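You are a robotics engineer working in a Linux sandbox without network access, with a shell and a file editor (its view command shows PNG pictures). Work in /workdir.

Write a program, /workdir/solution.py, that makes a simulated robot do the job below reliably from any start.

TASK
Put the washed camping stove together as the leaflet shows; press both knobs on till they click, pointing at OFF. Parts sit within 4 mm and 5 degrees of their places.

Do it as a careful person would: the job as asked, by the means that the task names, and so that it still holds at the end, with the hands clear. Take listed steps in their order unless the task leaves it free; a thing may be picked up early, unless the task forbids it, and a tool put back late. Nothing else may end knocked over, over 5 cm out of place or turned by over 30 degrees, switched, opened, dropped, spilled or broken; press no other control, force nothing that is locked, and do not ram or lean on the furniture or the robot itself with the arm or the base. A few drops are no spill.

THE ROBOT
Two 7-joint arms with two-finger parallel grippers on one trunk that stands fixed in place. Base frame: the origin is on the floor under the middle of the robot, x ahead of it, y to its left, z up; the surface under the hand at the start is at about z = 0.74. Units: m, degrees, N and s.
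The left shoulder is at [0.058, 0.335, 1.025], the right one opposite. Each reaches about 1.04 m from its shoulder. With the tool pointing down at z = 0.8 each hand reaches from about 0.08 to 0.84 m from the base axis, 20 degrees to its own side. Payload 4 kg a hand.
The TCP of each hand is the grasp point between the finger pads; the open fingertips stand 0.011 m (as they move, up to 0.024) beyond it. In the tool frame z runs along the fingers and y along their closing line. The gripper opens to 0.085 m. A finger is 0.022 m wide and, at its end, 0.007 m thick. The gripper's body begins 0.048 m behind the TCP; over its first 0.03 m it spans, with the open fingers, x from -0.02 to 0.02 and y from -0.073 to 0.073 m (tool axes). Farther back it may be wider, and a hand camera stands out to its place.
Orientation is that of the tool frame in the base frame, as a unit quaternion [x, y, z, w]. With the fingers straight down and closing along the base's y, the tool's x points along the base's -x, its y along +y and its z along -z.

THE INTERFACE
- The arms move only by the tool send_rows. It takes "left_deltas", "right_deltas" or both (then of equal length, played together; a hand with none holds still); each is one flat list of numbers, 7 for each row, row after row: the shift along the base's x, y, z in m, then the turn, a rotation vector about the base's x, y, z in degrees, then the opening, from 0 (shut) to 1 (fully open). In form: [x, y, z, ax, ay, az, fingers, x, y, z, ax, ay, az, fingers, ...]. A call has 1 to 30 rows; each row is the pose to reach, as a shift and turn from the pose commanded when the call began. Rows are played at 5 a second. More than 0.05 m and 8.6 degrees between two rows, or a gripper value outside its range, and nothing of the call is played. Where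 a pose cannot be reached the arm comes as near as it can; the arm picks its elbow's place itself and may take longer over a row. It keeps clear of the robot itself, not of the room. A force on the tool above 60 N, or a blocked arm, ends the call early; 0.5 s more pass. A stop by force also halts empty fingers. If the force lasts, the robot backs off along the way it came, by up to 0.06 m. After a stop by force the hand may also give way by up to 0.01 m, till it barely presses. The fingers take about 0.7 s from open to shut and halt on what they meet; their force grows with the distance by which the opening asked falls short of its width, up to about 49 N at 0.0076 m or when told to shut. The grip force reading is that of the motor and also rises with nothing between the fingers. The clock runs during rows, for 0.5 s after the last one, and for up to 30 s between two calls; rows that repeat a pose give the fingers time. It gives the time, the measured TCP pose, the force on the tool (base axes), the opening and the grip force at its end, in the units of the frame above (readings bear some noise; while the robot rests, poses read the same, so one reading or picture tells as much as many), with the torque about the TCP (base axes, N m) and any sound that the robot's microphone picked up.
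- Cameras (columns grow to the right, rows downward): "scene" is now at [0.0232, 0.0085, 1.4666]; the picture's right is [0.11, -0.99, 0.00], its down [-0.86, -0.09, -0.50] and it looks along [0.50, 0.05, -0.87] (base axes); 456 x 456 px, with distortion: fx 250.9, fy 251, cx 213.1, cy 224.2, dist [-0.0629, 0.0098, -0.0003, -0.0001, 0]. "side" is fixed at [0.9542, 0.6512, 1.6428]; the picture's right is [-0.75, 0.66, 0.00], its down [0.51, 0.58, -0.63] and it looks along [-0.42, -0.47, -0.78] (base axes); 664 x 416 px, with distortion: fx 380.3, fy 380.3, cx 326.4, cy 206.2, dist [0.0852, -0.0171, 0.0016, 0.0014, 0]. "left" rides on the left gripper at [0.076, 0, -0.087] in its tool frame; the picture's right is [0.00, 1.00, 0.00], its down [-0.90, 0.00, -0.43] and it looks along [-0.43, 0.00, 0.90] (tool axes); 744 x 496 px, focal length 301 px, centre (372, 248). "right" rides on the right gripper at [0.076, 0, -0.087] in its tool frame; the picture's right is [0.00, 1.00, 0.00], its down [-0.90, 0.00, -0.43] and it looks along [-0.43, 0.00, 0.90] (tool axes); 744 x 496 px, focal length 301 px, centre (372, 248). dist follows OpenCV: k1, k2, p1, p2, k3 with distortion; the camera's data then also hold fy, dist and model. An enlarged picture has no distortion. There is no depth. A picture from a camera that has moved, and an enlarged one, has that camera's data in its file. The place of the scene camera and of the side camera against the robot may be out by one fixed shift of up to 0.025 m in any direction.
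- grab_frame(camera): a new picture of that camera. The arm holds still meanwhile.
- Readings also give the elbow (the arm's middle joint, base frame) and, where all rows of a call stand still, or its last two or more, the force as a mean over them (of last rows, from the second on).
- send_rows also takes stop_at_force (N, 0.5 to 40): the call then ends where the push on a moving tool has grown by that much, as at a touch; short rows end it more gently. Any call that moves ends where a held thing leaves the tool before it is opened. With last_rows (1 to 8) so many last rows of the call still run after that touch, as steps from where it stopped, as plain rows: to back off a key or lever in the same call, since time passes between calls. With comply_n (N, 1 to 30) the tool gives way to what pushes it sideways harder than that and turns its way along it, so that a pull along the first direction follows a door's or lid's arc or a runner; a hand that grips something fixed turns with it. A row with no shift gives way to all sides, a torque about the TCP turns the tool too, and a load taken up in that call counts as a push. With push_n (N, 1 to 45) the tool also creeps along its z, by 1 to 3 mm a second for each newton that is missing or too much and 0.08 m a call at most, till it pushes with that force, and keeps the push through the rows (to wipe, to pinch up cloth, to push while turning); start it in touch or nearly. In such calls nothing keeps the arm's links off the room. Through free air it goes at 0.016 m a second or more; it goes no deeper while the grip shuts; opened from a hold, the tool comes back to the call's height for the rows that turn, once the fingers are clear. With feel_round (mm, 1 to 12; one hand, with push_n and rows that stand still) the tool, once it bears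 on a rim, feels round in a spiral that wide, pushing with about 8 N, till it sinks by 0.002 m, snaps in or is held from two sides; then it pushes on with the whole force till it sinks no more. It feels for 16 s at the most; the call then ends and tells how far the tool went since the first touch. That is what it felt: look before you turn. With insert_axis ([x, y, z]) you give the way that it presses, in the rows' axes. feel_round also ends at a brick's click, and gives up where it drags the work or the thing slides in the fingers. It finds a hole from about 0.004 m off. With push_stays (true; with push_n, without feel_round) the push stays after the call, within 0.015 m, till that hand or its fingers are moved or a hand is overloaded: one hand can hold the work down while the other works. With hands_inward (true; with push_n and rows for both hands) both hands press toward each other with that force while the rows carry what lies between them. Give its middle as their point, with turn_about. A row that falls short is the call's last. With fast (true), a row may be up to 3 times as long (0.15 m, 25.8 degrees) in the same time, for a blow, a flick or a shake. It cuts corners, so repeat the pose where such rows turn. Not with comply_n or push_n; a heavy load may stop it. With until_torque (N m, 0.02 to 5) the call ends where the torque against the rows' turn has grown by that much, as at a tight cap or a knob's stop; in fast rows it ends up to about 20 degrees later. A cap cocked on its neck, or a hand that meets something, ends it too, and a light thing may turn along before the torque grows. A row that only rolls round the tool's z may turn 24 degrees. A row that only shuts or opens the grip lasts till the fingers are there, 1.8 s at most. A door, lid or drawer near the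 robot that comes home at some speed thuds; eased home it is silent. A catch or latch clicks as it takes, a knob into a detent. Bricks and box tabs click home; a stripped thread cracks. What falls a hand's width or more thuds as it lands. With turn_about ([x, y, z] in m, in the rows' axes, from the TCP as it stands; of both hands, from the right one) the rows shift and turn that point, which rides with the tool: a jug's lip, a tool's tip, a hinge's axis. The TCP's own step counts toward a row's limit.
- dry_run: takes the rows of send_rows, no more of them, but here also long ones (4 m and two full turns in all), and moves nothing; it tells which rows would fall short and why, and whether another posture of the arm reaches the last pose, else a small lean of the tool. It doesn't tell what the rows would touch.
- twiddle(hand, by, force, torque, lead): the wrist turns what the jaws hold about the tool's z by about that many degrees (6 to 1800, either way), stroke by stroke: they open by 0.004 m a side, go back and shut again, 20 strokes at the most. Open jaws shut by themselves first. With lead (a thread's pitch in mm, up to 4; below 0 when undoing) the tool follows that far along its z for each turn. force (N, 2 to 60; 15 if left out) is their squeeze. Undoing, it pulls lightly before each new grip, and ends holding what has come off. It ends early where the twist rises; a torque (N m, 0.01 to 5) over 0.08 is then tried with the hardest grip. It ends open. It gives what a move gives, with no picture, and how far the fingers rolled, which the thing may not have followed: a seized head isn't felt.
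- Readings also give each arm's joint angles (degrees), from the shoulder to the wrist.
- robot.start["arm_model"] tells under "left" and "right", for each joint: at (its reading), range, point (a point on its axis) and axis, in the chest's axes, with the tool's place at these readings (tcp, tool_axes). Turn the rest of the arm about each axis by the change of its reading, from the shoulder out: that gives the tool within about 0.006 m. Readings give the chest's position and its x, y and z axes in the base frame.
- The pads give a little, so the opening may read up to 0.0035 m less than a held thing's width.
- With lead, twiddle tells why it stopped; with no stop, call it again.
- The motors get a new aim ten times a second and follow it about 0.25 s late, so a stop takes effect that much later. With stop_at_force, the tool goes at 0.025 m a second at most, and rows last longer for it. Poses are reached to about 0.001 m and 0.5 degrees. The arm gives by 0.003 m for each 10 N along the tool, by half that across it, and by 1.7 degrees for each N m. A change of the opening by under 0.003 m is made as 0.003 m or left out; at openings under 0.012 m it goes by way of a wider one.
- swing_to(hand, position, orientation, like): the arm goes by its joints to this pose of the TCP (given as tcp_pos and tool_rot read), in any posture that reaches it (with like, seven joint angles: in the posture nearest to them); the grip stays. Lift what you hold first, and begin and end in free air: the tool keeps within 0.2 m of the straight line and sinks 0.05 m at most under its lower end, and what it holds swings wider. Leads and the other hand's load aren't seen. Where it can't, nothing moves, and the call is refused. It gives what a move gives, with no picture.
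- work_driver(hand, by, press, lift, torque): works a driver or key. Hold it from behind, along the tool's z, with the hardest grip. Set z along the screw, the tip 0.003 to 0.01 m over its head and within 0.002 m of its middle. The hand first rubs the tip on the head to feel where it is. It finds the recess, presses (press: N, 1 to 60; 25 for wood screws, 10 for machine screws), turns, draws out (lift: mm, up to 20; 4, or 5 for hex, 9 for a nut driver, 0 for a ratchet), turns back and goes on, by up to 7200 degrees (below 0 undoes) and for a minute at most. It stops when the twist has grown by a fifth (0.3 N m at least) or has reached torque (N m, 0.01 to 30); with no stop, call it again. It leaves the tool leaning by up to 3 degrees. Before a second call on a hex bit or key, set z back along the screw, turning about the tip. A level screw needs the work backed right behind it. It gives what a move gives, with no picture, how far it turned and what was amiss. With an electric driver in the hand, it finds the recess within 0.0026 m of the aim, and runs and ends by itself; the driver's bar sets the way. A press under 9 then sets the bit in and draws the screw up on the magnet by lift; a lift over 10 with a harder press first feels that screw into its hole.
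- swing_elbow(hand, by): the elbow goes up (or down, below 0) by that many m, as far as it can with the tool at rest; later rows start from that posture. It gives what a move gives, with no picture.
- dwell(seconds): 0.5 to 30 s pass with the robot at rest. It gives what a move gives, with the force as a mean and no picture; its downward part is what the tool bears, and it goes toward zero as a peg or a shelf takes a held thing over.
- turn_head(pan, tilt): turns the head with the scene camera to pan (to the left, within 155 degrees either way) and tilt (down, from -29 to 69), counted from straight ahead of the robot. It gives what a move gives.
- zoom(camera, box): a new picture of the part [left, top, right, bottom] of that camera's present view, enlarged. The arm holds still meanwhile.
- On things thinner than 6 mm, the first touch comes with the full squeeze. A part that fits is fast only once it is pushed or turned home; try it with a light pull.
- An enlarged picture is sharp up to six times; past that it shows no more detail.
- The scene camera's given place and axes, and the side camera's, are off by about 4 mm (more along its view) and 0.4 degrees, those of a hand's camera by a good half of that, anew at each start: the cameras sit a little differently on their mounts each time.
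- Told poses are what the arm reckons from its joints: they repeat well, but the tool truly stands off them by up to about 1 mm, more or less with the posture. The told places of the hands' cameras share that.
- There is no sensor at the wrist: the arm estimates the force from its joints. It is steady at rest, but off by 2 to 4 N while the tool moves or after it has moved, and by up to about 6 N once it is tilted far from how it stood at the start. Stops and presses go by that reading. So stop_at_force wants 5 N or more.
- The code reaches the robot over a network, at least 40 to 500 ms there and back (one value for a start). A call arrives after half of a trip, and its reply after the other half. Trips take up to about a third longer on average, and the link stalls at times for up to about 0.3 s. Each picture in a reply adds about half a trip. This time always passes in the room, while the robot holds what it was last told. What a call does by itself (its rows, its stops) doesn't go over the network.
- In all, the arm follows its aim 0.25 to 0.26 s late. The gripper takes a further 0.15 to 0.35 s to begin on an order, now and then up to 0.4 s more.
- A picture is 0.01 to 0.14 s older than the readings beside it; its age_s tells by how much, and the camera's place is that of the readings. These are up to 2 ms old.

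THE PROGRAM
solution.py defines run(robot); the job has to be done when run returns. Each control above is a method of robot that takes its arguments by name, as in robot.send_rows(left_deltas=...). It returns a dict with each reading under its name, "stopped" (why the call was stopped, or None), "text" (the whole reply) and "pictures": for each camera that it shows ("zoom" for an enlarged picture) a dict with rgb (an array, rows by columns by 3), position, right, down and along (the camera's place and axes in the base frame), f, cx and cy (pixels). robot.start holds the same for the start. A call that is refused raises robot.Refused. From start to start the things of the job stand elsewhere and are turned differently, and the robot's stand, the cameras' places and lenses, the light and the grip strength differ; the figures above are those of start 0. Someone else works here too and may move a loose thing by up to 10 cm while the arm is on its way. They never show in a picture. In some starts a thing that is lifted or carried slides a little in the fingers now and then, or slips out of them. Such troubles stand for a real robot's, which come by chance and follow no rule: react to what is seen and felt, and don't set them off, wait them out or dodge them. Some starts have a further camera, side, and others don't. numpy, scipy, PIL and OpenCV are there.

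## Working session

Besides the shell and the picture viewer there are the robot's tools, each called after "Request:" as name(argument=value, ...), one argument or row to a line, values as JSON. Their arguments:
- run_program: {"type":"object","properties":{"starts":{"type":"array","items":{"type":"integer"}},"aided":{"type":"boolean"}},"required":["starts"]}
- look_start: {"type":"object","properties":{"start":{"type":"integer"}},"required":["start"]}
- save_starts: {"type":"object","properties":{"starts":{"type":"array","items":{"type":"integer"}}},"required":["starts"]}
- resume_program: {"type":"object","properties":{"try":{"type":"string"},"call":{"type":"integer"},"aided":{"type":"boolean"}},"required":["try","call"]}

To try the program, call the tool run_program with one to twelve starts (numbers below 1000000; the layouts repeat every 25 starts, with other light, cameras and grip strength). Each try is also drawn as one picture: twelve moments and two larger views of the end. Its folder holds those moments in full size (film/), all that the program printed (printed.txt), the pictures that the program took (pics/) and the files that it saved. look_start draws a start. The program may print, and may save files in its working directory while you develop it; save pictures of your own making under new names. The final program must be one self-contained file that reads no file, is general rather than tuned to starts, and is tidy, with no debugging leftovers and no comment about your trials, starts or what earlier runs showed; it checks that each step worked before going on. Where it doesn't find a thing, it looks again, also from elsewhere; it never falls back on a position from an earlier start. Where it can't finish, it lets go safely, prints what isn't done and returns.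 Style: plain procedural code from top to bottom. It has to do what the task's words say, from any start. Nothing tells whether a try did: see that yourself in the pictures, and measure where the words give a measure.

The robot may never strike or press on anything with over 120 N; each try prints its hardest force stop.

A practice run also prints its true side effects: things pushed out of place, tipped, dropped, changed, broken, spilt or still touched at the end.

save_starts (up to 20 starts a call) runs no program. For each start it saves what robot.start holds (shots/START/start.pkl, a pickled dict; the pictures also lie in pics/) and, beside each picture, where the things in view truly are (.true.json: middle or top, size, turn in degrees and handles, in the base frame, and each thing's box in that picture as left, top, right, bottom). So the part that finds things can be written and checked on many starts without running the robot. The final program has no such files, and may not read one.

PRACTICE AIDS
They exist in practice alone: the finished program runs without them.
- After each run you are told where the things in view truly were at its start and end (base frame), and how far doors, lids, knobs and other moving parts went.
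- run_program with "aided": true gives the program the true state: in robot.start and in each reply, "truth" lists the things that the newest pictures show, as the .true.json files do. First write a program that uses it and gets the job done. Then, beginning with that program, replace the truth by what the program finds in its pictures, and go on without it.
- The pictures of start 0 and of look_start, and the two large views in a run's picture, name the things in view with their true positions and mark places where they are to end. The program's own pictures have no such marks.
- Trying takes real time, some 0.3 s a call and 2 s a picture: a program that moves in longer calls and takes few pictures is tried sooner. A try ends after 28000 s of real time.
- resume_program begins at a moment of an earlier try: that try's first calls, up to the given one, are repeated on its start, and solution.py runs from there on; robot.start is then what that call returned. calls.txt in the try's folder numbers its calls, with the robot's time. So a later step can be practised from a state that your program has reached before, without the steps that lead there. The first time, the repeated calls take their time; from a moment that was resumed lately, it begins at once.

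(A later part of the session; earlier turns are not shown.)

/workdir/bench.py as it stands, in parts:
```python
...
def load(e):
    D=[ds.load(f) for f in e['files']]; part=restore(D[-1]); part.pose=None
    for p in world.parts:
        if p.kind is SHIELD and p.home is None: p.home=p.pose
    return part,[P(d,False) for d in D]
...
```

Request:
run_program(
  starts=[10,11,12,13,14,15,16,17,18,19],
  aided=true,
)

```text
start 10: the program ran to its end; ended at 937 s after 533 calls; force stops 0; side effects: none; picture: runs/030_start10/film.png
truly, at the start (base frame, m): drip ring middle [0.589, 0.245, 0.747], turned -97.0 degrees; large burner body middle [0.523, 0.367, 0.75], turned -73.0 degrees; large flame ring middle [0.505, 0.07, 0.748], turned -126.0 degrees; large burner cap middle [0.573, 0.488, 0.747], turned -59.0 degrees; pan support middle [0.795, 0.27, 0.768], turned 175.0 degrees; wind shield middle [0.705, 0.375, 0.786], turned -90.0 degrees; drip ring middle [0.504, -0.371, 0.747], turned -92.0 degrees; small burner body middle [0.625, -0.541, 0.75], turned 16.0 degrees; small flame ring middle [0.547, -0.18, 0.748], turned -29.0 degrees; small burner cap middle [0.549, -0.6, 0.747], turned -6.0 degrees; pan support middle [0.923, -0.357, 0.768], turned 167.0 degrees; wind shield middle [0.677, -0.429, 0.786], turned -111.0 degrees; stove knob middle [0.531, -0.034, 0.75], turned 106.0 degrees; stove knob middle [0.503, -0.104, 0.75], turned 43.0 degrees; camping stove middle [0.707, -0.05, 0.781], turned -90.0 degrees; shield stand middle [0.677, -0.429, 0.755], turned -111.0 degrees
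truly, at the end (base frame, m): drip ring middle [0.724, 0.044, 0.805], turned -148.0 degrees; large burner body middle [0.725, 0.045, 0.813], turned -100.0 degrees; large flame ring middle [0.725, 0.045, 0.825], turned -115.0 degrees; large burner cap middle [0.725, 0.044, 0.835], turned -90.0 degrees; pan support middle [0.725, 0.045, 0.826], turned 90.0 degrees; wind shield middle [0.714, 0.136, 0.84], turned -90.0 degrees; drip ring middle [0.725, -0.145, 0.805], turned -61.0 degrees; small burner body middle [0.724, -0.145, 0.813], turned 57.0 degrees; small flame ring middle [0.725, -0.145, 0.825], turned -18.0 degrees; small burner cap middle [0.726, -0.145, 0.835], turned 44.0 degrees; pan support middle [0.726, -0.145, 0.826], turned -180.0 degrees; wind shield middle [0.715, -0.236, 0.84], turned -90.0 degrees; stove knob middle [0.62, -0.018, 0.811], turned -90.0 degrees; stove knob middle [0.62, -0.082, 0.811], turned -91.0 degrees
The stove is put together.
JOINTS [ -88.4    2.8  -65.     1.7 -102.   -26.9 -106.8] [ 53.8  81.9  37.1 132.5  25.5 105.7  95.8]
END t=936 cpu=64

start 11: the program ran to its end; ended at 1176 s after 853 calls; force stops 0; side effects: none; picture: runs/030_start11/film.png
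truly, at the start (base frame, m): drip ring middle [0.548, 0.323, 0.747], turned 75.0 degrees; large burner body middle [0.515, 0.19, 0.75], turned -90.0 degrees; large flame ring middle [0.524, 0.112, 0.748], turned -96.0 degrees; large burner cap middle [0.552, 0.48, 0.747], turned -12.0 degrees; pan support middle [0.745, 0.3, 0.768], turned -110.0 degrees; wind shield middle [0.714, 0.461, 0.786], turned -75.0 degrees; drip ring middle [0.605, -0.309, 0.747], turned -89.0 degrees; small burner body middle [0.48, -0.247, 0.75], turned -96.0 degrees; small flame ring middle [0.526, -0.14, 0.748], turned -28.0 degrees; small burner cap middle [0.564, -0.443, 0.747], turned -99.0 degrees; pan support middle [0.747, -0.32, 0.768], turned 91.0 degrees; wind shield middle [0.811, -0.458, 0.786], turned -87.0 degrees; stove knob middle [0.493, 0.034, 0.75], turned -23.0 degrees; stove knob middle [0.526, -0.074, 0.75], turned 25.0 degrees; camping stove middle [0.707, 0.0, 0.781], turned -90.0 degrees
truly, at the end (base frame, m): drip ring middle [0.724, 0.095, 0.805], turned 28.0 degrees; large burner body middle [0.724, 0.095, 0.813], turned -80.0 degrees; large flame ring middle [0.725, 0.101, 0.831], turned 47.0 degrees; large burner cap middle [0.558, 0.474, 0.747], turned -18.0 degrees; pan support middle [0.745, 0.3, 0.768], turned -110.0 degrees; wind shield middle [0.714, 0.461, 0.786], turned -75.0 degrees; drip ring middle [0.723, -0.094, 0.805], turned -40.0 degrees; small burner body middle [0.724, -0.095, 0.813], turned -86.0 degrees; small flame ring middle [0.724, -0.094, 0.825], turned -38.0 degrees; small burner cap middle [0.564, -0.443, 0.747], turned -99.0 degrees; pan support middle [0.747, -0.32, 0.768], turned 91.0 degrees; wind shield middle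 [0.811, -0.458, 0.786], turned -87.0 degrees; stove knob middle [0.491, -0.221, 0.75], turned -53.0 degrees; stove knob middle [0.526, -0.074, 0.75], turned 25.0 degrees
Not done: large burner cap (left), small burner cap (right), pan support (left), pan support (right), knob (left), knob (right), wind shield (left), wind shield (right)
JOINTS [-26.8   1.9 -16.4  44.3 -33.8   8.  -32.3] [ 55.7  58.3  39.7 131.7  33.4  75.2  62. ]
END t=1176 cpu=95

start 12: the program ran to its end; ended at 766 s after 457 calls; force stops 0; side effects: none; picture: runs/030_start12/film.png
truly, at the start (base frame, m): drip ring middle [0.531, 0.355, 0.747], turned -95.0 degrees; large burner body middle [0.412, 0.317, 0.75], turned -47.0 degrees; large flame ring middle [0.495, -0.115, 0.748], turned 176.0 degrees; large burner cap middle [0.529, 0.562, 0.747], turned -180.0 degrees; pan support middle [0.695, 0.35, 0.768], turned -110.0 degrees; wind shield middle [0.701, 0.474, 0.786], turned -91.0 degrees; drip ring middle [0.494, -0.243, 0.747], turned -163.0 degrees; small burner body middle [0.448, 0.039, 0.75], turned -103.0 degrees; small flame ring middle [0.416, -0.104, 0.748], turned -86.0 degrees; small burner cap middle [0.58, -0.41, 0.747], turned -98.0 degrees; pan support middle [0.695, -0.25, 0.768], turned -70.0 degrees; wind shield middle [0.711, -0.401, 0.786], turned -89.0 degrees; stove knob middle [0.455, 0.19, 0.75], turned -147.0 degrees; stove knob middle [0.439, 0.119, 0.75], turned 162.0 degrees; camping stove middle [0.658, 0.05, 0.781], turned -90.0 degrees; shield stand middle [0.701, 0.474, 0.755], turned -91.0 degrees
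truly, at the end (base frame, m): drip ring middle [0.673, 0.146, 0.805], turned -121.0 degrees; large burner body middle [0.674, 0.145, 0.813], turned -66.0 degrees; large flame ring middle [0.675, 0.145, 0.825], turned 175.0 degrees; large burner cap middle [0.675, 0.144, 0.835], turned 68.0 degrees; pan support middle [0.674, 0.144, 0.826], turned 180.0 degrees; wind shield middle [0.665, 0.236, 0.84], turned -90.0 degrees; drip ring middle [0.674, -0.045, 0.805], turned -143.0 degrees; small burner body middle [0.674, -0.045, 0.813], turned -123.0 degrees; small flame ring middle [0.674, -0.044, 0.825], turned -87.0 degrees; small burner cap middle [0.675, -0.044, 0.835], turned -36.0 degrees; pan support middle [0.675, -0.044, 0.826], turned -90.0 degrees; wind shield middle [0.665, -0.136, 0.84], turned -90.0 degrees; stove knob middle [0.57, 0.082, 0.811], turned -90.0 degrees; stove knob middle [0.57, 0.018, 0.811], turned -90.0 degrees
The stove is put together.
JOINTS [-47.4  -1.3 -36.8  43.4 -42.  -64.9 -38.6] [ 46.8  68.7  51.1 141.6  34.4 106.2  68.1]
END t=765 cpu=51

start 13: the program ran to its end; ended at 1413 s after 727 calls; force stops 0; side effects: none; picture: runs/030_start13/film.png
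truly, at the start (base frame, m): drip ring middle [0.542, 0.494, 0.747], turned -79.0 degrees; large burner body middle [0.447, 0.36, 0.75], turned -48.0 degrees; large flame ring middle [0.518, 0.253, 0.748], turned -118.0 degrees; large burner cap middle [0.613, 0.628, 0.747], turned 39.0 degrees; pan support middle [0.74, 0.403, 0.768], turned 177.0 degrees; wind shield middle [0.738, 0.519, 0.786], turned -84.0 degrees; drip ring middle [0.553, -0.2, 0.747], turned -96.0 degrees; small burner body middle [0.558, -0.305, 0.75], turned -59.0 degrees; small flame ring middle [0.543, 0.01, 0.748], turned -71.0 degrees; small burner cap middle [0.507, -0.095, 0.747], turned 105.0 degrees; pan support middle [0.779, -0.202, 0.768], turned 168.0 degrees; wind shield middle [0.69, -0.34, 0.786], turned -79.0 degrees; stove knob middle [0.513, 0.169, 0.75], turned -127.0 degrees; stove knob middle [0.543, 0.076, 0.75], turned -27.0 degrees; shield stand middle [0.738, 0.519, 0.755], turned -84.0 degrees; camping stove middle [0.708, 0.1, 0.781], turned -90.0 degrees
truly, at the end (base frame, m): drip ring middle [0.725, 0.195, 0.805], turned -117.0 degrees; large burner body middle [0.724, 0.194, 0.813], turned -49.0 degrees; large flame ring middle [0.724, 0.194, 0.825], turned -115.0 degrees; large burner cap middle [0.725, 0.194, 0.835], turned -1.0 degrees; pan support middle [0.725, 0.195, 0.826], turned 90.0 degrees; wind shield middle [0.714, 0.286, 0.84], turned -90.0 degrees; drip ring middle [0.725, 0.004, 0.805], turned -129.0 degrees; small burner body middle [0.725, 0.005, 0.813], turned -23.0 degrees; small flame ring middle [0.725, 0.005, 0.825], turned -106.0 degrees; small burner cap middle [0.725, 0.005, 0.835], turned 105.0 degrees; pan support middle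 [0.725, 0.006, 0.826], turned 180.0 degrees; wind shield middle [0.615, -0.282, 0.758], turned -77.0 degrees; stove knob middle [0.62, 0.132, 0.811], turned -90.0 degrees; stove knob middle [0.62, 0.068, 0.811], turned -90.0 degrees
Not done: wind shield (right)
JOINTS [ -98.4    0.5  -92.     1.1 -174.8 -117.9  -99.2] [ 94.1  95.9  69.3 135.3  62.6 104.7 169.4]
END t=1413 cpu=156

start 14: the program ran to its end; ended at 681 s after 427 calls; force stops 0; side effects: none; picture: runs/030_start14/film.png
truly, at the start (base frame, m): drip ring middle [0.513, 0.2, 0.747], turned -91.0 degrees; large burner body middle [0.513, 0.075, 0.75], turned -80.0 degrees; large flame ring middle [0.518, -0.27, 0.748], turned 91.0 degrees; large burner cap middle [0.566, 0.332, 0.747], turned 11.0 degrees; pan support middle [0.745, 0.2, 0.768], turned -110.0 degrees; wind shield middle [0.822, 0.332, 0.786], turned -82.0 degrees; drip ring middle [0.58, -0.395, 0.747], turned -90.0 degrees; small burner body middle [0.464, -0.16, 0.75], turned -86.0 degrees; small flame ring middle [0.488, -0.397, 0.748], turned 91.0 degrees; small burner cap middle [0.536, -0.506, 0.747], turned 144.0 degrees; pan support middle [0.731, -0.414, 0.768], turned 101.0 degrees; wind shield middle [0.667, -0.534, 0.786], turned -92.0 degrees; stove knob middle [0.471, 0.001, 0.75], turned 171.0 degrees; stove knob middle [0.524, -0.143, 0.75], turned 146.0 degrees; camping stove middle [0.707, -0.1, 0.781], turned -90.0 degrees; shield stand middle [0.667, -0.534, 0.755], turned -92.0 degrees
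truly, at the end (base frame, m): drip ring middle [0.725, -0.005, 0.805], turned -62.0 degrees; large burner body middle [0.725, -0.005, 0.813], turned -79.0 degrees; large flame ring middle [0.725, -0.006, 0.825], turned 111.0 degrees; large burner cap middle [0.725, -0.006, 0.835], turned -19.0 degrees; pan support middle [0.725, -0.006, 0.826], turned -180.0 degrees; wind shield middle [0.713, 0.086, 0.84], turned -90.0 degrees; drip ring middle [0.724, -0.195, 0.805], turned -80.0 degrees; small burner body middle [0.724, -0.195, 0.813], turned -96.0 degrees; small flame ring middle [0.723, -0.194, 0.825], turned 112.0 degrees; small burner cap middle [0.724, -0.194, 0.835], turned -69.0 degrees; pan support middle [0.724, -0.194, 0.826], turned 180.0 degrees; wind shield middle [0.714, -0.286, 0.84], turned -90.0 degrees; stove knob middle [0.62, -0.068, 0.811], turned -89.0 degrees; stove knob middle [0.62, -0.132, 0.811], turned -90.0 degrees; shield stand middle [0.667, -0.534, 0.755], turned -92.0 degrees
The stove is put together.
JOINTS [-106.8    4.2  -75.7   40.8  -26.    -6.7  -69. ] [ 42.1 120.2  37.4 133.8  33.9  86.2 112. ]
END t=681 cpu=39

start 15: the program crashed; ended at 0 s after 0 calls; force stops 0; side effects: none; picture: runs/030_start15/film.png
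truly, at the start (base frame, m): drip ring middle [0.725, 0.412, 0.747], turned 180.0 degrees; large burner body middle [0.553, 0.345, 0.75], turned -105.0 degrees; large flame ring middle [0.521, 0.234, 0.748], turned -151.0 degrees; large burner cap middle [0.522, 0.585, 0.747], turned 64.0 degrees; pan support middle [0.963, 0.395, 0.768], turned -20.0 degrees; wind shield middle [0.666, 0.544, 0.786], turned -80.0 degrees; drip ring middle [0.546, -0.192, 0.747], turned -79.0 degrees; small burner body middle [0.529, -0.306, 0.75], turned -7.0 degrees; small flame ring middle [0.522, -0.047, 0.748], turned 108.0 degrees; small burner cap middle [0.673, -0.429, 0.747], turned 77.0 degrees; pan support middle [0.745, -0.2, 0.768], turned -70.0 degrees; wind shield middle [0.747, -0.356, 0.786], turned -93.0 degrees; stove knob middle [0.542, 0.133, 0.75], turned -39.0 degrees; stove knob middle [0.529, 0.057, 0.75], turned -56.0 degrees; camping stove middle [0.708, 0.1, 0.781], turned -90.0 degrees; shield stand middle [0.666, 0.544, 0.755], turned -80.0 degrees
truly, at the end (base frame, m): drip ring middle [0.725, 0.412, 0.747], turned 180.0 degrees; large burner body middle [0.553, 0.345, 0.75], turned -105.0 degrees; large flame ring middle [0.521, 0.234, 0.748], turned -151.0 degrees; large burner cap middle [0.522, 0.585, 0.747], turned 64.0 degrees; pan support middle [0.963, 0.395, 0.768], turned -20.0 degrees; wind shield middle [0.666, 0.544, 0.786], turned -80.0 degrees; drip ring middle [0.546, -0.192, 0.747], turned -79.0 degrees; small burner body middle [0.529, -0.306, 0.75], turned -7.0 degrees; small flame ring middle [0.522, -0.047, 0.748], turned 108.0 degrees; small burner cap middle [0.673, -0.429, 0.747], turned 77.0 degrees; pan support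 middle [0.745, -0.2, 0.768], turned -70.0 degrees; wind shield middle [0.747, -0.356, 0.786], turned -93.0 degrees; stove knob middle [0.542, 0.133, 0.75], turned -39.0 degrees; stove knob middle [0.529, 0.057, 0.75], turned -56.0 degrees; camping stove middle [0.708, 0.1, 0.781], turned -90.0 degrees; shield stand middle [0.666, 0.544, 0.755], turned -80.0 degrees
Traceback (most recent call last):
  File "solution.py", line 1539, in run
    print('JOINTS',np.min(_J,axis=0),np.max(_J,axis=0))
                   ~~~~~~^^^^^^^^^^^
ValueError: zero-size array to reduction operation minimum which has no identity

start 16: the program ran to its end; ended at 1417 s after 690 calls; force stops 0; side effects: stv shield1 was dropped, not set down; stv trivet2 was dropped, not set down; stv ring2 was dropped, not set down; picture: runs/030_start16/film.png
truly, at the start (base frame, m): drip ring middle [0.545, 0.33, 0.747], turned -75.0 degrees; large burner body middle [0.415, 0.392, 0.75], turned 114.0 degrees; large flame ring middle [0.471, 0.181, 0.748], turned -96.0 degrees; large burner cap middle [0.806, 0.54, 0.747], turned 16.0 degrees; pan support middle [0.793, 0.354, 0.768], turned -107.0 degrees; wind shield middle [0.668, 0.475, 0.786], turned -91.0 degrees; drip ring middle [0.466, -0.27, 0.747], turned 82.0 degrees; small burner body middle [0.502, -0.169, 0.75], turned -174.0 degrees; small flame ring middle [0.467, -0.07, 0.748], turned 111.0 degrees; small burner cap middle [0.531, -0.391, 0.747], turned -111.0 degrees; pan support middle [0.695, -0.25, 0.768], turned -70.0 degrees; wind shield middle [0.756, -0.409, 0.786], turned -112.0 degrees; stove knob middle [0.44, 0.094, 0.75], turned 22.0 degrees; stove knob middle [0.489, 0.004, 0.75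], turned -53.0 degrees; shield stand middle [0.668, 0.475, 0.755], turned -91.0 degrees; camping stove middle [0.658, 0.05, 0.781], turned -90.0 degrees
truly, at the end (base frame, m): drip ring middle [0.674, 0.144, 0.805], turned -85.0 degrees; large burner body middle [0.674, 0.144, 0.813], turned 84.0 degrees; large flame ring middle [0.675, 0.144, 0.825], turned -16.0 degrees; large burner cap middle [0.674, 0.144, 0.835], turned -24.0 degrees; pan support middle [0.674, 0.144, 0.826], turned 180.0 degrees; wind shield middle [0.407, 0.35, 0.741], turned 39.0 degrees; drip ring middle [0.674, -0.044, 0.805], turned 162.0 degrees; small burner body middle [0.674, -0.045, 0.813], turned -174.0 degrees; small flame ring middle [0.674, -0.044, 0.825], turned -40.0 degrees; small burner cap middle [0.674, -0.043, 0.835], turned -178.0 degrees; pan support middle [0.675, -0.043, 0.826], turned 0.0 degrees; wind shield middle [0.756, -0.409, 0.786], turned -112.0 degrees; stove knob middle [0.57, 0.082, 0.811], turned -89.0 degrees; stove knob middle [0.57, 0.018, 0.811], turned -89.0 degrees
Not done: wind shield (left), wind shield (right)
JOINTS [ -89.5  -79.9  -77.6   41.7 -140.2  -94.1 -108.2] [152.9 100.6 111.3 131.5  56.4  99.7 152.6]
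END t=1417 cpu=122

start 17: the program ran to its end; ended at 1235 s after 602 calls; force stops 0; side effects: none; picture: runs/030_start17/film.png
truly, at the start (base frame, m): drip ring middle [0.647, 0.334, 0.747], turned -93.0 degrees; large burner body middle [0.501, 0.233, 0.75], turned -76.0 degrees; large flame ring middle [0.538, 0.145, 0.748], turned -12.0 degrees; large burner cap middle [0.496, 0.481, 0.747], turned -98.0 degrees; pan support middle [0.874, 0.369, 0.768], turned 174.0 degrees; wind shield middle [0.632, 0.498, 0.786], turned -117.0 degrees; drip ring middle [0.58, -0.245, 0.747], turned -90.0 degrees; small burner body middle [0.544, -0.345, 0.75], turned -47.0 degrees; small flame ring middle [0.52, -0.139, 0.748], turned -80.0 degrees; small burner cap middle [0.847, -0.475, 0.747], turned -179.0 degrees; pan support middle [0.745, -0.25, 0.768], turned -70.0 degrees; wind shield middle [0.732, -0.377, 0.786], turned -90.0 degrees; stove knob middle [0.508, 0.067, 0.75], turned 53.0 degrees; stove knob middle [0.526, -0.02, 0.75], turned 89.0 degrees; camping stove middle [0.708, 0.05, 0.781], turned -90.0 degrees; shield stand middle [0.632, 0.498, 0.755], turned -117.0 degrees
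truly, at the end (base frame, m): drip ring middle [0.724, 0.146, 0.805], turned -73.0 degrees; large burner body middle [0.725, 0.145, 0.813], turned -86.0 degrees; large flame ring middle [0.725, 0.144, 0.825], turned 45.0 degrees; large burner cap middle [0.726, 0.144, 0.835], turned -142.0 degrees; pan support middle [0.725, 0.144, 0.826], turned 90.0 degrees; wind shield middle [0.715, 0.236, 0.84], turned -90.0 degrees; drip ring middle [0.724, -0.045, 0.805], turned -40.0 degrees; small burner body middle [0.724, -0.045, 0.813], turned -26.0 degrees; small flame ring middle [0.725, -0.045, 0.825], turned -85.0 degrees; small burner cap middle [0.725, -0.044, 0.834], turned -149.0 degrees; pan support middle [0.725, -0.044, 0.826], turned 0.0 degrees; wind shield middle [0.714, -0.136, 0.84], turned -90.0 degrees; stove knob middle [0.62, 0.082, 0.811], turned -90.0 degrees; stove knob middle [0.62, 0.018, 0.811], turned -91.0 degrees; shield stand middle [0.628, 0.492, 0.755], turned -119.0 degrees
The stove is put together.
JOINTS [-125.9  -15.8 -163.5    1.1  -52.1    4.8 -139.6] [ 91.6  95.1 128.8 131.7 156.6 114.3  84.8]
END t=1234 cpu=83

start 18: the program ran to its end; ended at 1182 s after 555 calls; force stops 0; side effects: none; picture: runs/030_start18/film.png
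truly, at the start (base frame, m): drip ring middle [0.498, 0.406, 0.747], turned -117.0 degrees; large burner body middle [0.507, 0.219, 0.75], turned -91.0 degrees; large flame ring middle [0.547, 0.145, 0.748], turned -88.0 degrees; large burner cap middle [0.601, 0.557, 0.747], turned 76.0 degrees; pan support middle [0.681, 0.347, 0.768], turned -175.0 degrees; wind shield middle [0.719, 0.472, 0.786], turned -88.0 degrees; drip ring middle [0.599, -0.243, 0.747], turned -87.0 degrees; small burner body middle [0.527, -0.374, 0.75], turned -14.0 degrees; small flame ring middle [0.463, -0.165, 0.748], turned 89.0 degrees; small burner cap middle [0.657, -0.454, 0.747], turned 150.0 degrees; pan support middle [0.778, -0.241, 0.768], turned -82.0 degrees; wind shield middle [0.686, -0.367, 0.786], turned -93.0 degrees; stove knob middle [0.542, -0.016, 0.75], turned -115.0 degrees; stove knob middle [0.537, -0.145, 0.75], turned -150.0 degrees; shield stand middle [0.686, -0.367, 0.755], turned -93.0 degrees; camping stove middle [0.708, 0.05, 0.781], turned -90.0 degrees
truly, at the end (base frame, m): drip ring middle [0.724, 0.144, 0.805], turned -155.0 degrees; large burner body middle [0.724, 0.145, 0.813], turned -28.0 degrees; large flame ring middle [0.724, 0.146, 0.825], turned -95.0 degrees; large burner cap middle [0.724, 0.145, 0.835], turned 36.0 degrees; pan support middle [0.682, 0.346, 0.768], turned -175.0 degrees; wind shield middle [0.719, 0.472, 0.786], turned -88.0 degrees; drip ring middle [0.724, -0.045, 0.805], turned -34.0 degrees; small burner body middle [0.724, -0.045, 0.813], turned 14.0 degrees; small flame ring middle [0.725, -0.044, 0.825], turned 97.0 degrees; small burner cap middle [0.518, -0.266, 0.747], turned -65.0 degrees;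 pan support middle [0.778, -0.241, 0.768], turned -82.0 degrees; wind shield middle [0.687, -0.365, 0.786], turned -94.0 degrees; stove knob middle [0.542, -0.016, 0.75], turned -115.0 degrees; stove knob middle [0.537, -0.145, 0.75], turned -150.0 degrees
Not done: small burner cap (right), pan support (left), pan support (right), knob (left), knob (right), wind shield (left), wind shield (right)
JOINTS [-55.3   2.7 -44.7   2.1 -49.    5.2 -73.7] [ 60.5  74.9  54.  130.9  90.9 102.2 128.1]
END t=1182 cpu=104

start 19: the program ran to its end; ended at 2177 s after 1272 calls; force stops 0; side effects: none; picture: runs/030_start19/film.png
truly, at the start (base frame, m): drip ring middle [0.614, 0.36, 0.747], turned -88.0 degrees; large burner body middle [0.57, 0.242, 0.75], turned -91.0 degrees; large flame ring middle [0.585, 0.166, 0.748], turned -88.0 degrees; large burner cap middle [0.556, 0.504, 0.747], turned -151.0 degrees; pan support middle [0.795, 0.353, 0.768], turned -107.0 degrees; wind shield middle [0.706, 0.518, 0.786], turned -87.0 degrees; drip ring middle [0.625, -0.254, 0.747], turned -89.0 degrees; small burner body middle [0.521, -0.285, 0.75], turned 158.0 degrees; small flame ring middle [0.591, -0.072, 0.748], turned 57.0 degrees; small burner cap middle [0.525, -0.38, 0.747], turned 176.0 degrees; pan support middle [0.795, -0.25, 0.768], turned -70.0 degrees; wind shield middle [0.674, -0.394, 0.786], turned -103.0 degrees; stove knob middle [0.55, 0.001, 0.75], turned -107.0 degrees; stove knob middle [0.535, 0.063, 0.75], turned 171.0 degrees; shield stand middle [0.706, 0.518, 0.755], turned -87.0 degrees; camping stove middle [0.757, 0.05, 0.781], turned -90.0 degrees
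truly, at the end (base frame, m): drip ring middle [0.755, 0.155, 0.805], turned -162.0 degrees; large burner body middle [0.755, 0.155, 0.813], turned -80.0 degrees; large flame ring middle [0.756, 0.155, 0.825], turned -93.0 degrees; large burner cap middle [0.756, 0.155, 0.835], turned 177.0 degrees; pan support middle [0.756, 0.154, 0.826], turned 81.0 degrees; wind shield middle [0.759, 0.247, 0.84], turned -99.0 degrees; drip ring middle [0.725, -0.031, 0.805], turned -18.0 degrees; small burner body middle [0.725, -0.033, 0.813], turned 149.0 degrees; small flame ring middle [0.724, -0.033, 0.825], turned 34.0 degrees; small burner cap middle [0.724, -0.033, 0.835], turned 158.0 degrees; pan support middle [0.725, -0.032, 0.826], turned -9.0 degrees; wind shield middle [0.702, -0.12, 0.84], turned -99.0 degrees; stove knob middle [0.571, 0.373, 0.75], turned -155.0 degrees; stove knob middle [0.632, 0.046, 0.811], turned -98.0 degrees
Not done: knob (left), wind shield (left)
JOINTS [ -92.5   -9.  -112.1   21.7  -48.7  -25.2 -175.1] [100.4  81.2 128.6 132.8 116.7 104.5 129. ]
END t=2177 cpu=227
```

```bash
cd /workdir && cat runs/030_start15/log.txt; python3 rep2.py 12 '030_start1[01234]' | cut -c1-200
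```

```text
Traceback (most recent call last):
  File "solution.py", line 1537, in run
    try: _run(_Spy(robot))
         ~~~~^^^^^^^^^^^^^
  File "solution.py", line 1439, in run
    survey()
    ~~~~~~^^
  File "solution.py", line 1056, in survey
    pictures = overview(offset)
  File "solution.py", line 972, in overview
    unwind(hand)
    ~~~~~~^^^^^^
  File "solution.py", line 510, in unwind
    park(hand)
    ~~~~^^^^^^
  File "solution.py", line 503, in park
    cross_to(hand, rest_pose(hand))
    ~~~~~~~~^^^^^^^^^^^^^^^^^^^^^^^
  File "solution.py", line 487, in cross_to
    limit = world.stove[0, 3] + 20
            ~~~~~~~~~~~^^^^^^
TypeError: 'NoneType' object is not subscriptable
##### 030_start10 ['END t=936 cpu=64']
   DROP drip ring right [-79. -216. 55.] -> easy
   DROP large burner body left [-130. 266. 56.] -> easy
   found #050 -> easy
   DROP large burner cap left [-152. 538. 61.] -> easy
   DROP knob left [-178. 14. 79.] 
        found #086 MISSING
        tumbled knob err [0.4 1. -3.4] tilt 174.3/180
        confirm #088 q0.85 stray [-215. -21. -38.] err [1.3 0.1 -1.1] tilt 175.9/180
        == 553 left, lean 35, cost 42.6 TILT 176 goal 75
        confirm #089 q0.86 stray [-215. -21. -36.] err [0.5 0.2 0. ] tilt 179.7/180
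        low #089 q0.67 err [0.5 0.2 0. ] tilt 179.7/180
        SHORT [left hand out of reach, approached as far as the arm can: row 14 row 14: joint 4 at its end 1 is at the
        ! the left arm fell short of its goal
        SHORT [left hand out of reach, approached as far as the arm can: row 1 row 1: joint 4 at its end 1 is at the s
        ! the left arm fell short of its goal
        SHORT [left hand out of reach, approached as far as the arm can: row 8 row 8: joint 4 at its end 1 is at the s
##### 030_start11 ['Not done: large burner cap (left), small', 'END t=1176 cpu=95']
   DROP drip ring left [-176. 324. 20.] -> easy
   found #039 -> easy
   found #053 
        tumbled large burner cap err [1. 1.2 0.1] tilt 0.3/0
        confirm #055 q0.94 stands [-168. 473. -58.] err [1. 0.5 0.7] tilt 0.0/0
        == 301 left, lean 10, cost 1.3
        confirm #056 q0.95 stands [-169. 473. -57.] err [0.4 0.6 1.3] tilt 0.0/0
        low #056 q0.95 err [0.4 0.6 1.3] tilt 0.0/0
        hand #057 q0.91 err [0.1 0.2 0.9] tilt 0.2/0
        down in put_on_seat True [0.8 -0.1 7.3] F [-1.2, 1.1, 0.2]
        hand #059 q0.90 err [-0.1 -0.2 0.7] tilt 0.4/0
        down in put_on_seat True [0. -0.5 6.9] F [-0.8, 1.6, 1.6]
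        hand #061 q0.91 err [0.2 0.5 1.1] tilt 0.0/0
        down in put_on_seat True [1.1 -0.1 12.9] F [-1.1, 0.4, -0.2]
##### 030_start12 ['END t=765 cpu=51']
   DROP large burner cap left [-98. 299. 62.] 
        found #041
        tumbled large burner cap
        confirm #043 q0.95 stray [-94. 445. -46.]
        == 257 left, lean 30, cost 27.7 TILT 174 goal 75
        confirm #044 q0.62 stray [-94. 446. -45.]
        low #044 q0.66
        down in take True [11.2 -10.9 34. ] F [1.3, 0.3, 1.8]
        ! the fingers missed it
        found #047
        tumbled large burner cap
        confirm #049 q0.96 stray [-94. 445. -46.]
   DROP small burner cap right [-93. -460. 67.] -> easy
   DROP pan support right [20. -227. 81.] -> easy
   DROP knob left [-172. 40. 80.] -> easy
##### 030_start13 ['Not done: wind shield (right)', 'END t=1413 cpu=156']
   DROP drip ring left [-183. 394. 40.] -> easy
   DROP drip ring right [-170. -302. 39.] -> easy
   ! it is not where it was -> easy
   DROP large flame ring left [-207. 154. 55.] -> easy
   DROP small flame ring right [-52. -126. 60.] 
        found #063 MISSING
        tumbled small flame ring err [-0.7 0.2 -1.1] tilt 1.7/0
        confirm #065 q0.88 stray [-106. -121. 0.] err [0. -0.9 0. ] tilt 1.6/0
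        == 393 right, lean 0, cost 0.0 TILT 2 goal 0
        confirm #066 q0.88 stray [-105. -120. 0.] err [0.5 0. 0.2] tilt 0.5/0
        low #066 q0.65 err [0.5 0. 0.2] tilt 0.5/0
        down in put_on_table True [0.6 0.4 -0.1] F [-1.9, 1.1, 1.4]
        found #069
        tumbled small flame ring err [0.1 -0.3 0.3] tilt 4.6/0
        confirm #071 q0.88 stands [-203. -340. -58.] err [-0. -1.5 0.2] tilt 0.0/0
        == 442 right, lean 15, cost 2.1
   DROP knob right [-180. -24. 64.] 
        found #102 MISSING
        tumbled knob err [-0.3 0.5 -1.7] tilt 177.2/180
        confirm #104 q0.84 stray [-157. 31. -36.] err [-0.7 0.7 0.9] tilt 175.3/180
        == 728 right, lean 35, cost 32.1 TILT 175 goal 75
        confirm #105 q0.87 stray [-156. 30. -36.] err [0.3 0.3 0.3] tilt 179.8/180
        low #105 q0.56 err [0.3 0.3 0.3] tilt 179.8/180
        SHORT [right hand out of reach, approached as far as the arm can: row 7 row 7: joint 4 at its end 1 is at the 
        ! the right arm fell short of its goal
        SHORT [right hand out of reach, approached as far as the arm can: row 1 row 1: joint 4 at its end 1 is at the 
        ! the right arm fell short of its goal
        SHORT [right hand out of reach, approached as far as the arm can: row 8 row 8: joint 4 at its end 1 is at the 
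   DROP wind shield left [-15. 356. 80.] 
        found #134
        tumbled wind shield err [2.2 1.3 -0.7] tilt 94.0/90
        confirm #136 q0.82 stray [2. 387. -56.] err [-1. 0.9 0.5] tilt 90.0/90
        == == slide 15.6, [[-263.0, -60.0], [-263.0, -60.0]]
        down in slide_to_edge True [0.4 1.1 0.4] F [-0.5, 1.1, 1.3]
        found #139 MISSING
        tumbled wind shield err [1.1 0.5 2.6] tilt 94.6/90
        confirm #141 q0.89 stray [-268. 328. -56.] err [0.3 0.9 0.5] tilt 90.0/90
        == 1042 left, lean 35, cost 9.9 TILT 90 goal 0
        SHORT ["left hand out of reach, approached as far as the arm can: row 9 row 9: the arm would meet the robots b
        low #141 q0.89 err [0.3 0.9 0.5] tilt 90.0/90
   DROP wind shield right [-34. -442. 53.] 
        found #159
        == 1160 right, lean 15, cost 2.2
        low #160 q0.91 err [2.5 -1.2 0.7] tilt 0.0/0
        found #163
        tumbled wind shield err [-1.5 -3.4 0. ] tilt 28.9/30
        confirm #165 q0.95 stray [-78. -236. -58.] err [-0.2 -1.4 -0.6] tilt 28.1/30
        == 1194 None TILT 28 goal None
        ! no hand can take it where it lies
        found #168
        tumbled wind shield err [-0.2 -2.8 -1.8] tilt 29.9/30
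        confirm #170 q0.94 stray [-78. -237. -59.] err [-0.3 -1.7 -1. ] tilt 28.1/30
##### 030_start14 ['END t=681 cpu=39']
   ! it is not where it was -> easy
   DROP small burner cap right [-187. -406. 50.] 
        found #052
        tumbled small burner cap err [-0.4 1.2 -3.2] tilt 0.7/180
        confirm #054 q0.95 stray [-251. -383. -46.] err [-1.5 0.8 -2.5] tilt 172.3/180
        == 286 right, lean 20, cost 23.4 TILT 172 goal 75
        confirm #055 q0.87 stray [-248. -381. -46.] err [0.2 0.5 -2.1] tilt 171.7/180
        low #055 q0.86 err [0.2 0.5 -2.1] tilt 171.7/180
        == 293 right, lean 20, cost 23.1 TILT 172 goal 75
        confirm #056 q0.81 stray [-248. -381. -47.] err [-0.5 0.4 -3.5] tilt 166.8/180
        low #056 q0.88 err [-0.5 0.4 -3.5] tilt 166.8/180
        down in put_on_table True [-0.1 -0.2 1.1] F [-4.9, -1.5, -2.4]
        found #059
   DROP pan support right [8. -313. 79.] -> easy
   DROP wind shield left [98. 433. 46.] -> easy
```

```bash
cd /workdir && python3 rep2.py 14 '030_start1[6789]' | cut -c1-170; python3 - <<'E'
import pickle,glob
for i in range(40):
    s=pickle.load(open('/workdir/shots/%d/start.pkl'%i,'rb'))
    print(i,s['left_joint angles'][:4],s['right_joint angles'][:4],end=' | ' if i%2==0 else '\n')
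E
```

```text
##### 030_start16 ['Not done: wind shield (left), wind shiel', 'END t=1417 cpu=122']
   DROP drip ring right [-43. -200. 54.] 
        found #021 MISSING
        tumbled drip ring err [1.6 -0.5 -4. ] tilt 65.4/63
        confirm #023 q0.90 stray [-77. -210. -11.] err [-0.1 -0.4 -0.6] tilt 63.3/63
        == 113 right, lean 0, cost 0.1 TILT 63 goal 0
        confirm #024 q0.88 stray [-77. -209. -10.] err [-0.6 -0.1 -0.3] tilt 63.2/63
        low #024 q0.88 err [-0.6 -0.1 -0.3] tilt 63.2/63
        down in put_on_table True [-0.3 -0.4 0.2] F [-2.4, -0.1, 3.7]
        found #027
        tumbled drip ring err [-0.1 0.6 0.7] tilt 0.6/0
        confirm #029 q0.99 stands [-204. -340. -58.] err [-0.5 0.2 -0.4] tilt 0.0/0
        == 158 right, lean 0, cost 0.1
        confirm #031 q0.92 stands [-204. -341. -58.] err [-0.9 -0.2 -0.3] tilt 0.0/0
        low #031 q0.92 err [-0.9 -0.2 -0.3] tilt 0.0/0
   DROP small flame ring right [-102. -117. 60.] 
        found #050
        tumbled small flame ring
        confirm #052 q0.87 stray [-179. -109. -46.]
        == 345 left, lean 20, cost 32.1 TILT 172 goal 75
        confirm #053 q0.86 stray [-179. -110. -42.]
        low #053 q0.80
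        down in put_on_table True [1.8 -1.9 22.7] F [-2.8, -2.5, -0.9]
        found #056 MISSING
        tumbled small flame ring err [1. -0.5 0.8] tilt 87.7/90
        confirm #058 q0.73 stray [-197. -296. -38.] err [-0.2 0. -1. ] tilt 90.5/90
        == 416 right, lean 0, cost 11.3 TILT 90 goal 40
        confirm #059 q0.78 stray [-196. -297. -37.] err [0.3 -0.2 -0. ] tilt 89.8/90
        low #059 q0.49 err [0.3 -0.2 -0. ] tilt 89.8/90
   ! The left arm keeps its posture: it found no way there; nothing moved 
        low #071 q0.99 err [-0.5 -0.2 0.7] tilt 0.0/0
        hand #072 q0.97 err [-0.9 -0.7 0.5] tilt 0.6/0
        ! its seat is not to be seen
        down in put_on_table True [1. 0.4 -0.2] F [-1.0, -1.8, -0.6]
        ! The left arm keeps its posture: it found no way there; nothing moved
        SWING left [79.8, -42.8, 74.3, 99.8, -139.2, -93.3, 137.1] -> [-44.5, 7.2, -4.6, 98.1, 0.8, 74.7, 4.9]
        found #076
        tumbled large burner cap err [-0. -0.9 -0.4] tilt 3.3/0
        confirm #078 q0.96 stands [133. 491. -58.] err [0.1 -0.8 0.4] tilt 0.0/0
        check large_flame_ring #080 q0.31 BAD [0.1 0.4 0.2 -0.1 0.5 -0. err [-15.2 80. 12.1] tilt 0.8/164
        check large_flame_ring #082 q0.37 BAD [-0. 5.3 -0.6 -0.4 -0.1 0. ] err [-15.4 84.9 11.4] tilt 0.5/164
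        ! The large flame ring left is out of place.
        found #085 MISSING
   DROP small burner cap right [-143. -440. 67.] 
        found #107
        tumbled small burner cap
        confirm #109 q0.96 stray [-126. -505. -46.]
        == 757 right, lean 35, cost 29.2 TILT 172 goal 75
        confirm #110 q0.90 stands [-125. -505. -62.]
        low #110 q0.71
        == 766 right, lean 0, cost 0.0
        confirm #111 q0.90 stray [-124. -505. -47.]
        low #111 q0.90
        == 776 right, lean 0, cost 45.0 TILT 171 goal 180
        confirm #112 q0.91 stray [-123. -506. -46.]
        low #112 q0.97
        down in put_on_table True [1.1 -0.8 1.8] F [-1.3, 0.7, 0.6]
   DROP pan support left [119. 304. 29.] -> easy
   DROP pan support right [20. -226. 80.] -> easy
   DROP wind shield left [-42. 253. 80.] 
        found #165
        tumbled wind shield err [-1.1 2.1 -0.3] tilt 87.9/90
        confirm #167 q0.85 stray [-32. 283. -56.] err [0.1 -0.3 0.5] tilt 90.0/90
        == == slide 17.5, [[-227.0, 20.0], [-227.0, 60.0]]
        down in slide_to_edge True [0.1 0.4 -0.2] F [0.5, -1.4, 1.1]
        found #170 MISSING
        tumbled wind shield err [-2.1 0.7 0.7] tilt 90.4/90
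        confirm #172 q0.93 stray [-265. 343. -56.] err [0.5 0.2 0.5] tilt 90.0/90
        == 1253 left, lean 30, cost 9.5 TILT 90 goal 0
        SHORT ["left hand out of reach, approached as far as the arm can: row 8 row 8: the arm would meet the robots b
        ! the left arm fell short of its goal
        == 1263 left, lean 30, cost 9.5 TILT 90 goal 0
        SHORT ["left hand out of reach, approached as far as the arm can: row 8 row 8: the arm would meet the robots b
##### 030_start17 ['END t=1234 cpu=83']
   DROP large flame ring left [-184. 95. 56.] 
        found #033 MISSING
        tumbled large flame ring
        confirm #035 q0.75 stray [-190. 25. -45.]
        == 226 right, lean 15, cost 28.4 TILT 177 goal 75
        confirm #036 q0.87 stray [-189. 25. -44.]
        low #036 q0.90
        SHORT [right hand out of reach, approached as far as the arm can: row 11 row 11: joint 4 at its end 1 is at th
        ! the right arm fell short of its goal
        SHORT [right hand out of reach, approached as far as the arm can: row 1 row 1: joint 4 at its end 1 is at the 
        ! the right arm fell short of its goal
        found #039
        tumbled large flame ring
        confirm #041 q0.75 stands [-200. 79. -64.]
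   found #077 
        tumbled small flame ring err [-0.1 0.4 -2.5] tilt 4.1/0
        confirm #079 q0.46 stray [-201. -199. -44.] err [-0. -4.8 -2.4] tilt 178.4/0
        tumbled small flame ring err [-0.1 0.4 -2.5] tilt 4.1/0
        confirm #081 q0.48 stray [-199. -199. -47.] err [0.6 -4.4 -5.4] tilt 172.1/0
        stove True [722.9, 50.9, 798. ], 0.24, -282.8 [np.float320.28, np.float320.24]
        found #093
        == 627 right, lean 10, cost 1.7
        confirm #094 q0.93 stands [-201. -195. -58.] err [-0.8 -0.4 -0. ] tilt 0.0/0
        low #094 q0.93 err [-0.8 -0.4 -0. ] tilt 0.0/0
        hand #095 q0.91 err [-0.4 0.7 -0.2] tilt 0.7/0
        down in put_on_seat True [-0.2 -0. -0.5] F [2.3, 3.1, 0.5]
   DROP pan support right [4. -139. 79.] 
        found #113 MISSING
        tumbled pan support err [-0. -1.4 -1.5] tilt 45.9/47
        confirm #115 q0.84 stray [14. -225. -11.] err [-0.5 -0.4 -1.6] tilt 46.8/47
        == 819 right, lean 0, cost 0.0 TILT 47 goal 0
        confirm #116 q0.82 stray [13. -223. -10.] err [-1.1 1.1 -0.5] tilt 47.0/47
        low #116 q0.82 err [-1.1 1.1 -0.5] tilt 47.0/47
        down in put_on_table True [0.3 0.1 -0. ] F [1.6, 3.3, -1.1]
        found #119
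        tumbled pan support err [-0.5 -0.9 -0.4] tilt 1.2/0
        confirm #121 q0.89 stands [-204. -340. -59.] err [-0.8 -0.5 -0.8] tilt 0.0/0
        == 866 right, lean 5, cost 1.2
        confirm #124 q0.91 stands [-204. -340. -58.] err [-0.7 -0.5 -0.2] tilt 0.0/0
        low #124 q0.91 err [-0.7 -0.5 -0.2] tilt 0.0/0
   ! it is not where it was -> easy
   DROP wind shield left [-90. 449. 80.] -> easy
##### 030_start18 ['Not done: small burner cap (right), pan ', 'END t=1182 cpu=104']
   DROP drip ring left [-97. 243. 55.] -> easy
   DROP drip ring right [-125. -293. 39.] -> easy
   found #039 -> easy
   DROP small flame ring right [-263. -214. 43.] 
        found #059
        tumbled small flame ring err [-0.1 0.9 -0.4] tilt 2.3/0
        confirm #061 q0.52 stands [-253. -219. -60.] err [3.3 -1.9 -2.4] tilt 3.7/0
        tumbled small flame ring err [1.5 -0.3 -1.3] tilt 9.4/0
        confirm #063 q0.43 stray [-256. -219. -42.] err [2.5 -1.5 0.5] tilt 168.4/0
        stove True [724.7, 49.8, 798. ], 0.03, -283.3 [np.float320.12, np.float320.2]
        found #075
        == 413 right, lean 10, cost 1.8
        confirm #076 q0.91 stands [-257. -218. -58.] err [0.1 0.1 0.2] tilt 0.0/0
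        low #076 q0.91 err [0.1 0.1 0.2] tilt 0.0/0
        hand #077 q0.91 err [-0.2 -0.1 0.8] tilt 0.8/0
        down in put_on_seat True [0.7 0.5 0. ] F [-0.2, 0.3, 2.0]
   DROP small burner cap right [-69. -504. 28.] 
        found #087
        tumbled small burner cap err [0.4 -1.2 -2.7] tilt 3.8/180
        confirm #089 q0.95 stray [-74. -456. -47.] err [0.1 -0.3 -3.6] tilt 172.5/180
        == 522 right, lean 0, cost 46.0 TILT 173 goal 180
        confirm #090 q0.93 stray [-73. -457. -45.] err [0.4 -1.4 -1.8] tilt 172.6/180
        low #090 q0.94 err [0.4 -1.4 -1.8] tilt 172.6/180
        down in put_on_table True [0.6 0.1 0.9] F [-1.2, 0.2, 0.7]
        found #093
        tumbled small burner cap err [-0.1 -0.2 -3.3] tilt 1.0/180
        confirm #095 q0.95 stray [-205. -321. -46.] err [0.1 -0.8 -2. ] tilt 172.3/180
        == 568 right, lean 35, cost 28.6 TILT 172 goal 75
        confirm #096 q0.91 stands [-205. -320. -62.] err [0. -0.6 -3.8] tilt 0.5/180
        low #096 q0.74 err [0. -0.6 -3.8] tilt 0.5/180
##### 030_start19 ['Not done: knob (left), wind shield (left', 'END t=2177 cpu=227']
   ! it is not where it was -> easy
   DROP large flame ring left [-190. 115. 40.] -> easy
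   DROP large burner cap left [-145. 293. 61.] -> easy
   found #066 
        tumbled small burner cap
        confirm #068 q0.95 stray [-239. -375. -45.]
        == 362 right, lean 20, cost 23.9 TILT 171 goal 75
        confirm #069 q0.93 stands [-240. -373. -63.]
        low #069 q0.84
        == 368 right, lean 0, cost 0.3
        confirm #070 q0.87 stray [-239. -372. -47.]
        low #070 q0.87
        == 374 right, lean 20, cost 24.2 TILT 171 goal 75
        confirm #071 q0.93 stray [-239. -372. -45.]
        low #071 q0.97
        down in put_on_table True [0.7 -0.1 -0.6] F [-1.6, 2.6, 4.1]
        found #074 MISSING
   DROP knob left [-239. 12. 81.] -> easy
   DROP knob right [-225. -49. 80.] 
        found #113 MISSING
        tumbled knob err [-0.6 0.1 0.7] tilt 89.1/90
        confirm #115 q0.85 stray [-172. -31. -40.] err [-0. 0.1 2.7] tilt 88.8/90
        == 711 left, lean 10, cost 5.3 TILT 89 goal 0
        confirm #116 q0.01 stray [-192. -39. -38.] err [-0.1 -0.4 3.8] tilt 89.1/90
        ! it is not where it was
        found #119
        tumbled knob err [-0.7 -0.3 -3.3] tilt 13.3/90
        confirm #121 q0.59 stray [-180. -35. -57.] err [4. -2.7 -5.1] tilt 19.8/90
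        tumbled knob err [-0.6 -0.9 -4.6] tilt 9.7/90
        confirm #123 q0.58 stray [-181. -34. -58.] err [2.7 -0.3 -6. ] tilt 10.4/90
        stove True [774.2, 49.8, 798. ], -0.02, -283.3 [np.float320.22, np.float320.2]
        found #135
   found #227 -> easy
   ! The knob left is out of place. 
        found #259
        tumbled knob err [-0.5 0.1 2.1] tilt 88.0/90
        confirm #261 q0.85 stray [-172. -31. -41.] err [0.3 0.2 0.9] tilt 89.1/90
        == 1456 left, lean 10, cost 4.9 TILT 89 goal 0
        confirm #262 q0.86 stray [-173. -32. -44.] err [-0.9 -0.2 -1.7] tilt 90.4/90
        low #262 q0.57 err [-0.9 -0.2 -1.7] tilt 90.4/90
        down in take True [-5.9 -2.6 1.6] F [-1.5, 2.5, 1.1]
        ! the fingers missed it
        found #265 MISSING
        tumbled knob err [-0.3 0.2 1.8] tilt 98.8/90
        confirm #267 q0.86 stray [-172. -30. -43.] err [-0.1 1.7 -0.8] tilt 89.9/90
        == 1515 left, lean 10, cost 5.7 TILT 90 goal 0
        confirm #268 q0.79 stray [-173. -31. -44.] err [-0.2 0.1 -1.8] tilt 90.4/90
0 [-18.0, 26.6, -47.6, 85.0] [-9.4, 18.8, -46.9, 85.3] | 1 [40.6, 26.2, 65.7, 78.7] [3.2, 33.0, -34.5, 74.8]
2 [-17.0, 24.8, -46.4, 80.4] [2.6, 17.4, -33.4, 76.8] | 3 [14.7, 20.3, -22.6, 76.2] [37.0, 26.7, 71.9, 82.0]
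4 [-10.9, 22.7, -36.8, 78.9] [-1.1, 18.5, -37.2, 84.4] | 5 [4.1, 12.0, -22.5, 85.0] [-18.9, 29.6, -54.7, 81.5]
6 [-4.6, 20.3, -23.5, 85.7] [-8.9, 17.5, -45.6, 81.8] | 7 [-1.1, 16.9, -35.1, 85.0] [-21.2, 32.3, -59.5, 83.7]
8 [19.9, 21.4, 37.0, 83.3] [6.1, 21.9, -34.2, 80.7] | 9 [6.6, 20.1, -31.5, 80.6] [-27.3, 30.4, -66.3, 79.1]
10 [8.6, 22.6, -32.3, 80.6] [-16.7, 27.9, -50.7, 79.5] | 11 [7.0, 16.2, -25.8, 79.9] [-6.9, 18.3, -44.2, 82.7]
12 [-38.4, 28.5, -69.1, 90.8] [6.4, 34.3, -33.6, 70.9] | 13 [41.8, 25.5, 66.9, 86.9] [22.0, 22.6, -17.1, 70.3]
14 [14.0, 23.8, -26.7, 81.4] [-45.1, 35.2, -85.6, 88.8] | 15 [133.5, -47.9, 80.5, 95.7] [13.8, 21.0, -24.9, 75.3]
16 [28.4, 26.2, 48.7, 85.7] [-10.2, 16.8, -45.6, 82.9] | 17 [-11.2, 29.1, -43.0, 84.5] [5.0, 19.3, -32.7, 79.3]
18 [1.8, 11.2, -23.6, 86.8] [-7.0, 30.3, -44.5, 74.8] | 19 [35.9, 31.4, 60.2, 83.1] [-17.4, 19.6, -55.6, 88.0]
20 [-4.9, 23.5, -30.1, 80.4] [-35.0, 20.2, -73.9, 88.7] | 21 [-2.4, 31.6, -39.3, 76.8] [-21.3, 33.4, -61.8, 82.6]
22 [11.1, 24.1, -30.7, 81.4] [-37.9, 34.1, -80.1, 83.8] | 23 [-1.7, 22.7, -44.1, 82.5] [-35.3, 20.0, -74.1, 88.3]
24 [-32.9, 25.1, -62.7, 83.3] [-5.4, 18.1, -41.8, 84.1] | 25 [-23.0, 33.0, -64.0, 81.3] [2.5, 21.3, -37.3, 82.7]
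26 [-45.5, 28.6, -74.7, 92.8] [24.1, 23.6, -15.7, 69.9] | 27 [-35.0, 26.7, -83.5, 87.2] [-38.2, 19.1, -75.4, 89.0]
28 [15.9, 21.7, -23.8, 72.5] [121.3, -38.1, 82.1, 96.8] | 29 [-16.5, 19.2, -32.7, 92.8] [-21.8, 19.2, -60.4, 86.4]
30 [-2.1, 22.1, -43.7, 82.9] [-17.2, 14.9, -49.6, 86.0] | 31 [8.5, 17.8, -24.4, 86.7] [-20.7, 33.1, -61.7, 81.0]
32 [-6.2, 13.4, -36.3, 83.1] [-43.2, 34.8, -83.8, 87.8] | 33 [121.1, -40.8, 75.4, 93.2] [4.7, 18.4, -31.9, 78.8]
34 [17.3, 21.9, -21.8, 73.9] [30.1, 26.8, 53.4, 88.8] | 35 [-2.9, 15.5, -36.5, 79.7] [-16.8, 28.2, -52.2, 77.7]
36 [-20.7, 29.6, -54.4, 85.6] [-19.1, 31.0, -56.1, 82.5] | 37 [-21.6, 26.5, -49.2, 89.5] [6.9, 20.0, -32.5, 73.3]
38 [28.9, 18.3, 60.0, 94.7] [43.1, 19.1, -2.5, 80.8] | 39 [14.4, 20.8, -24.5, 72.5] [-27.1, 30.6, -63.4, 84.7]
```

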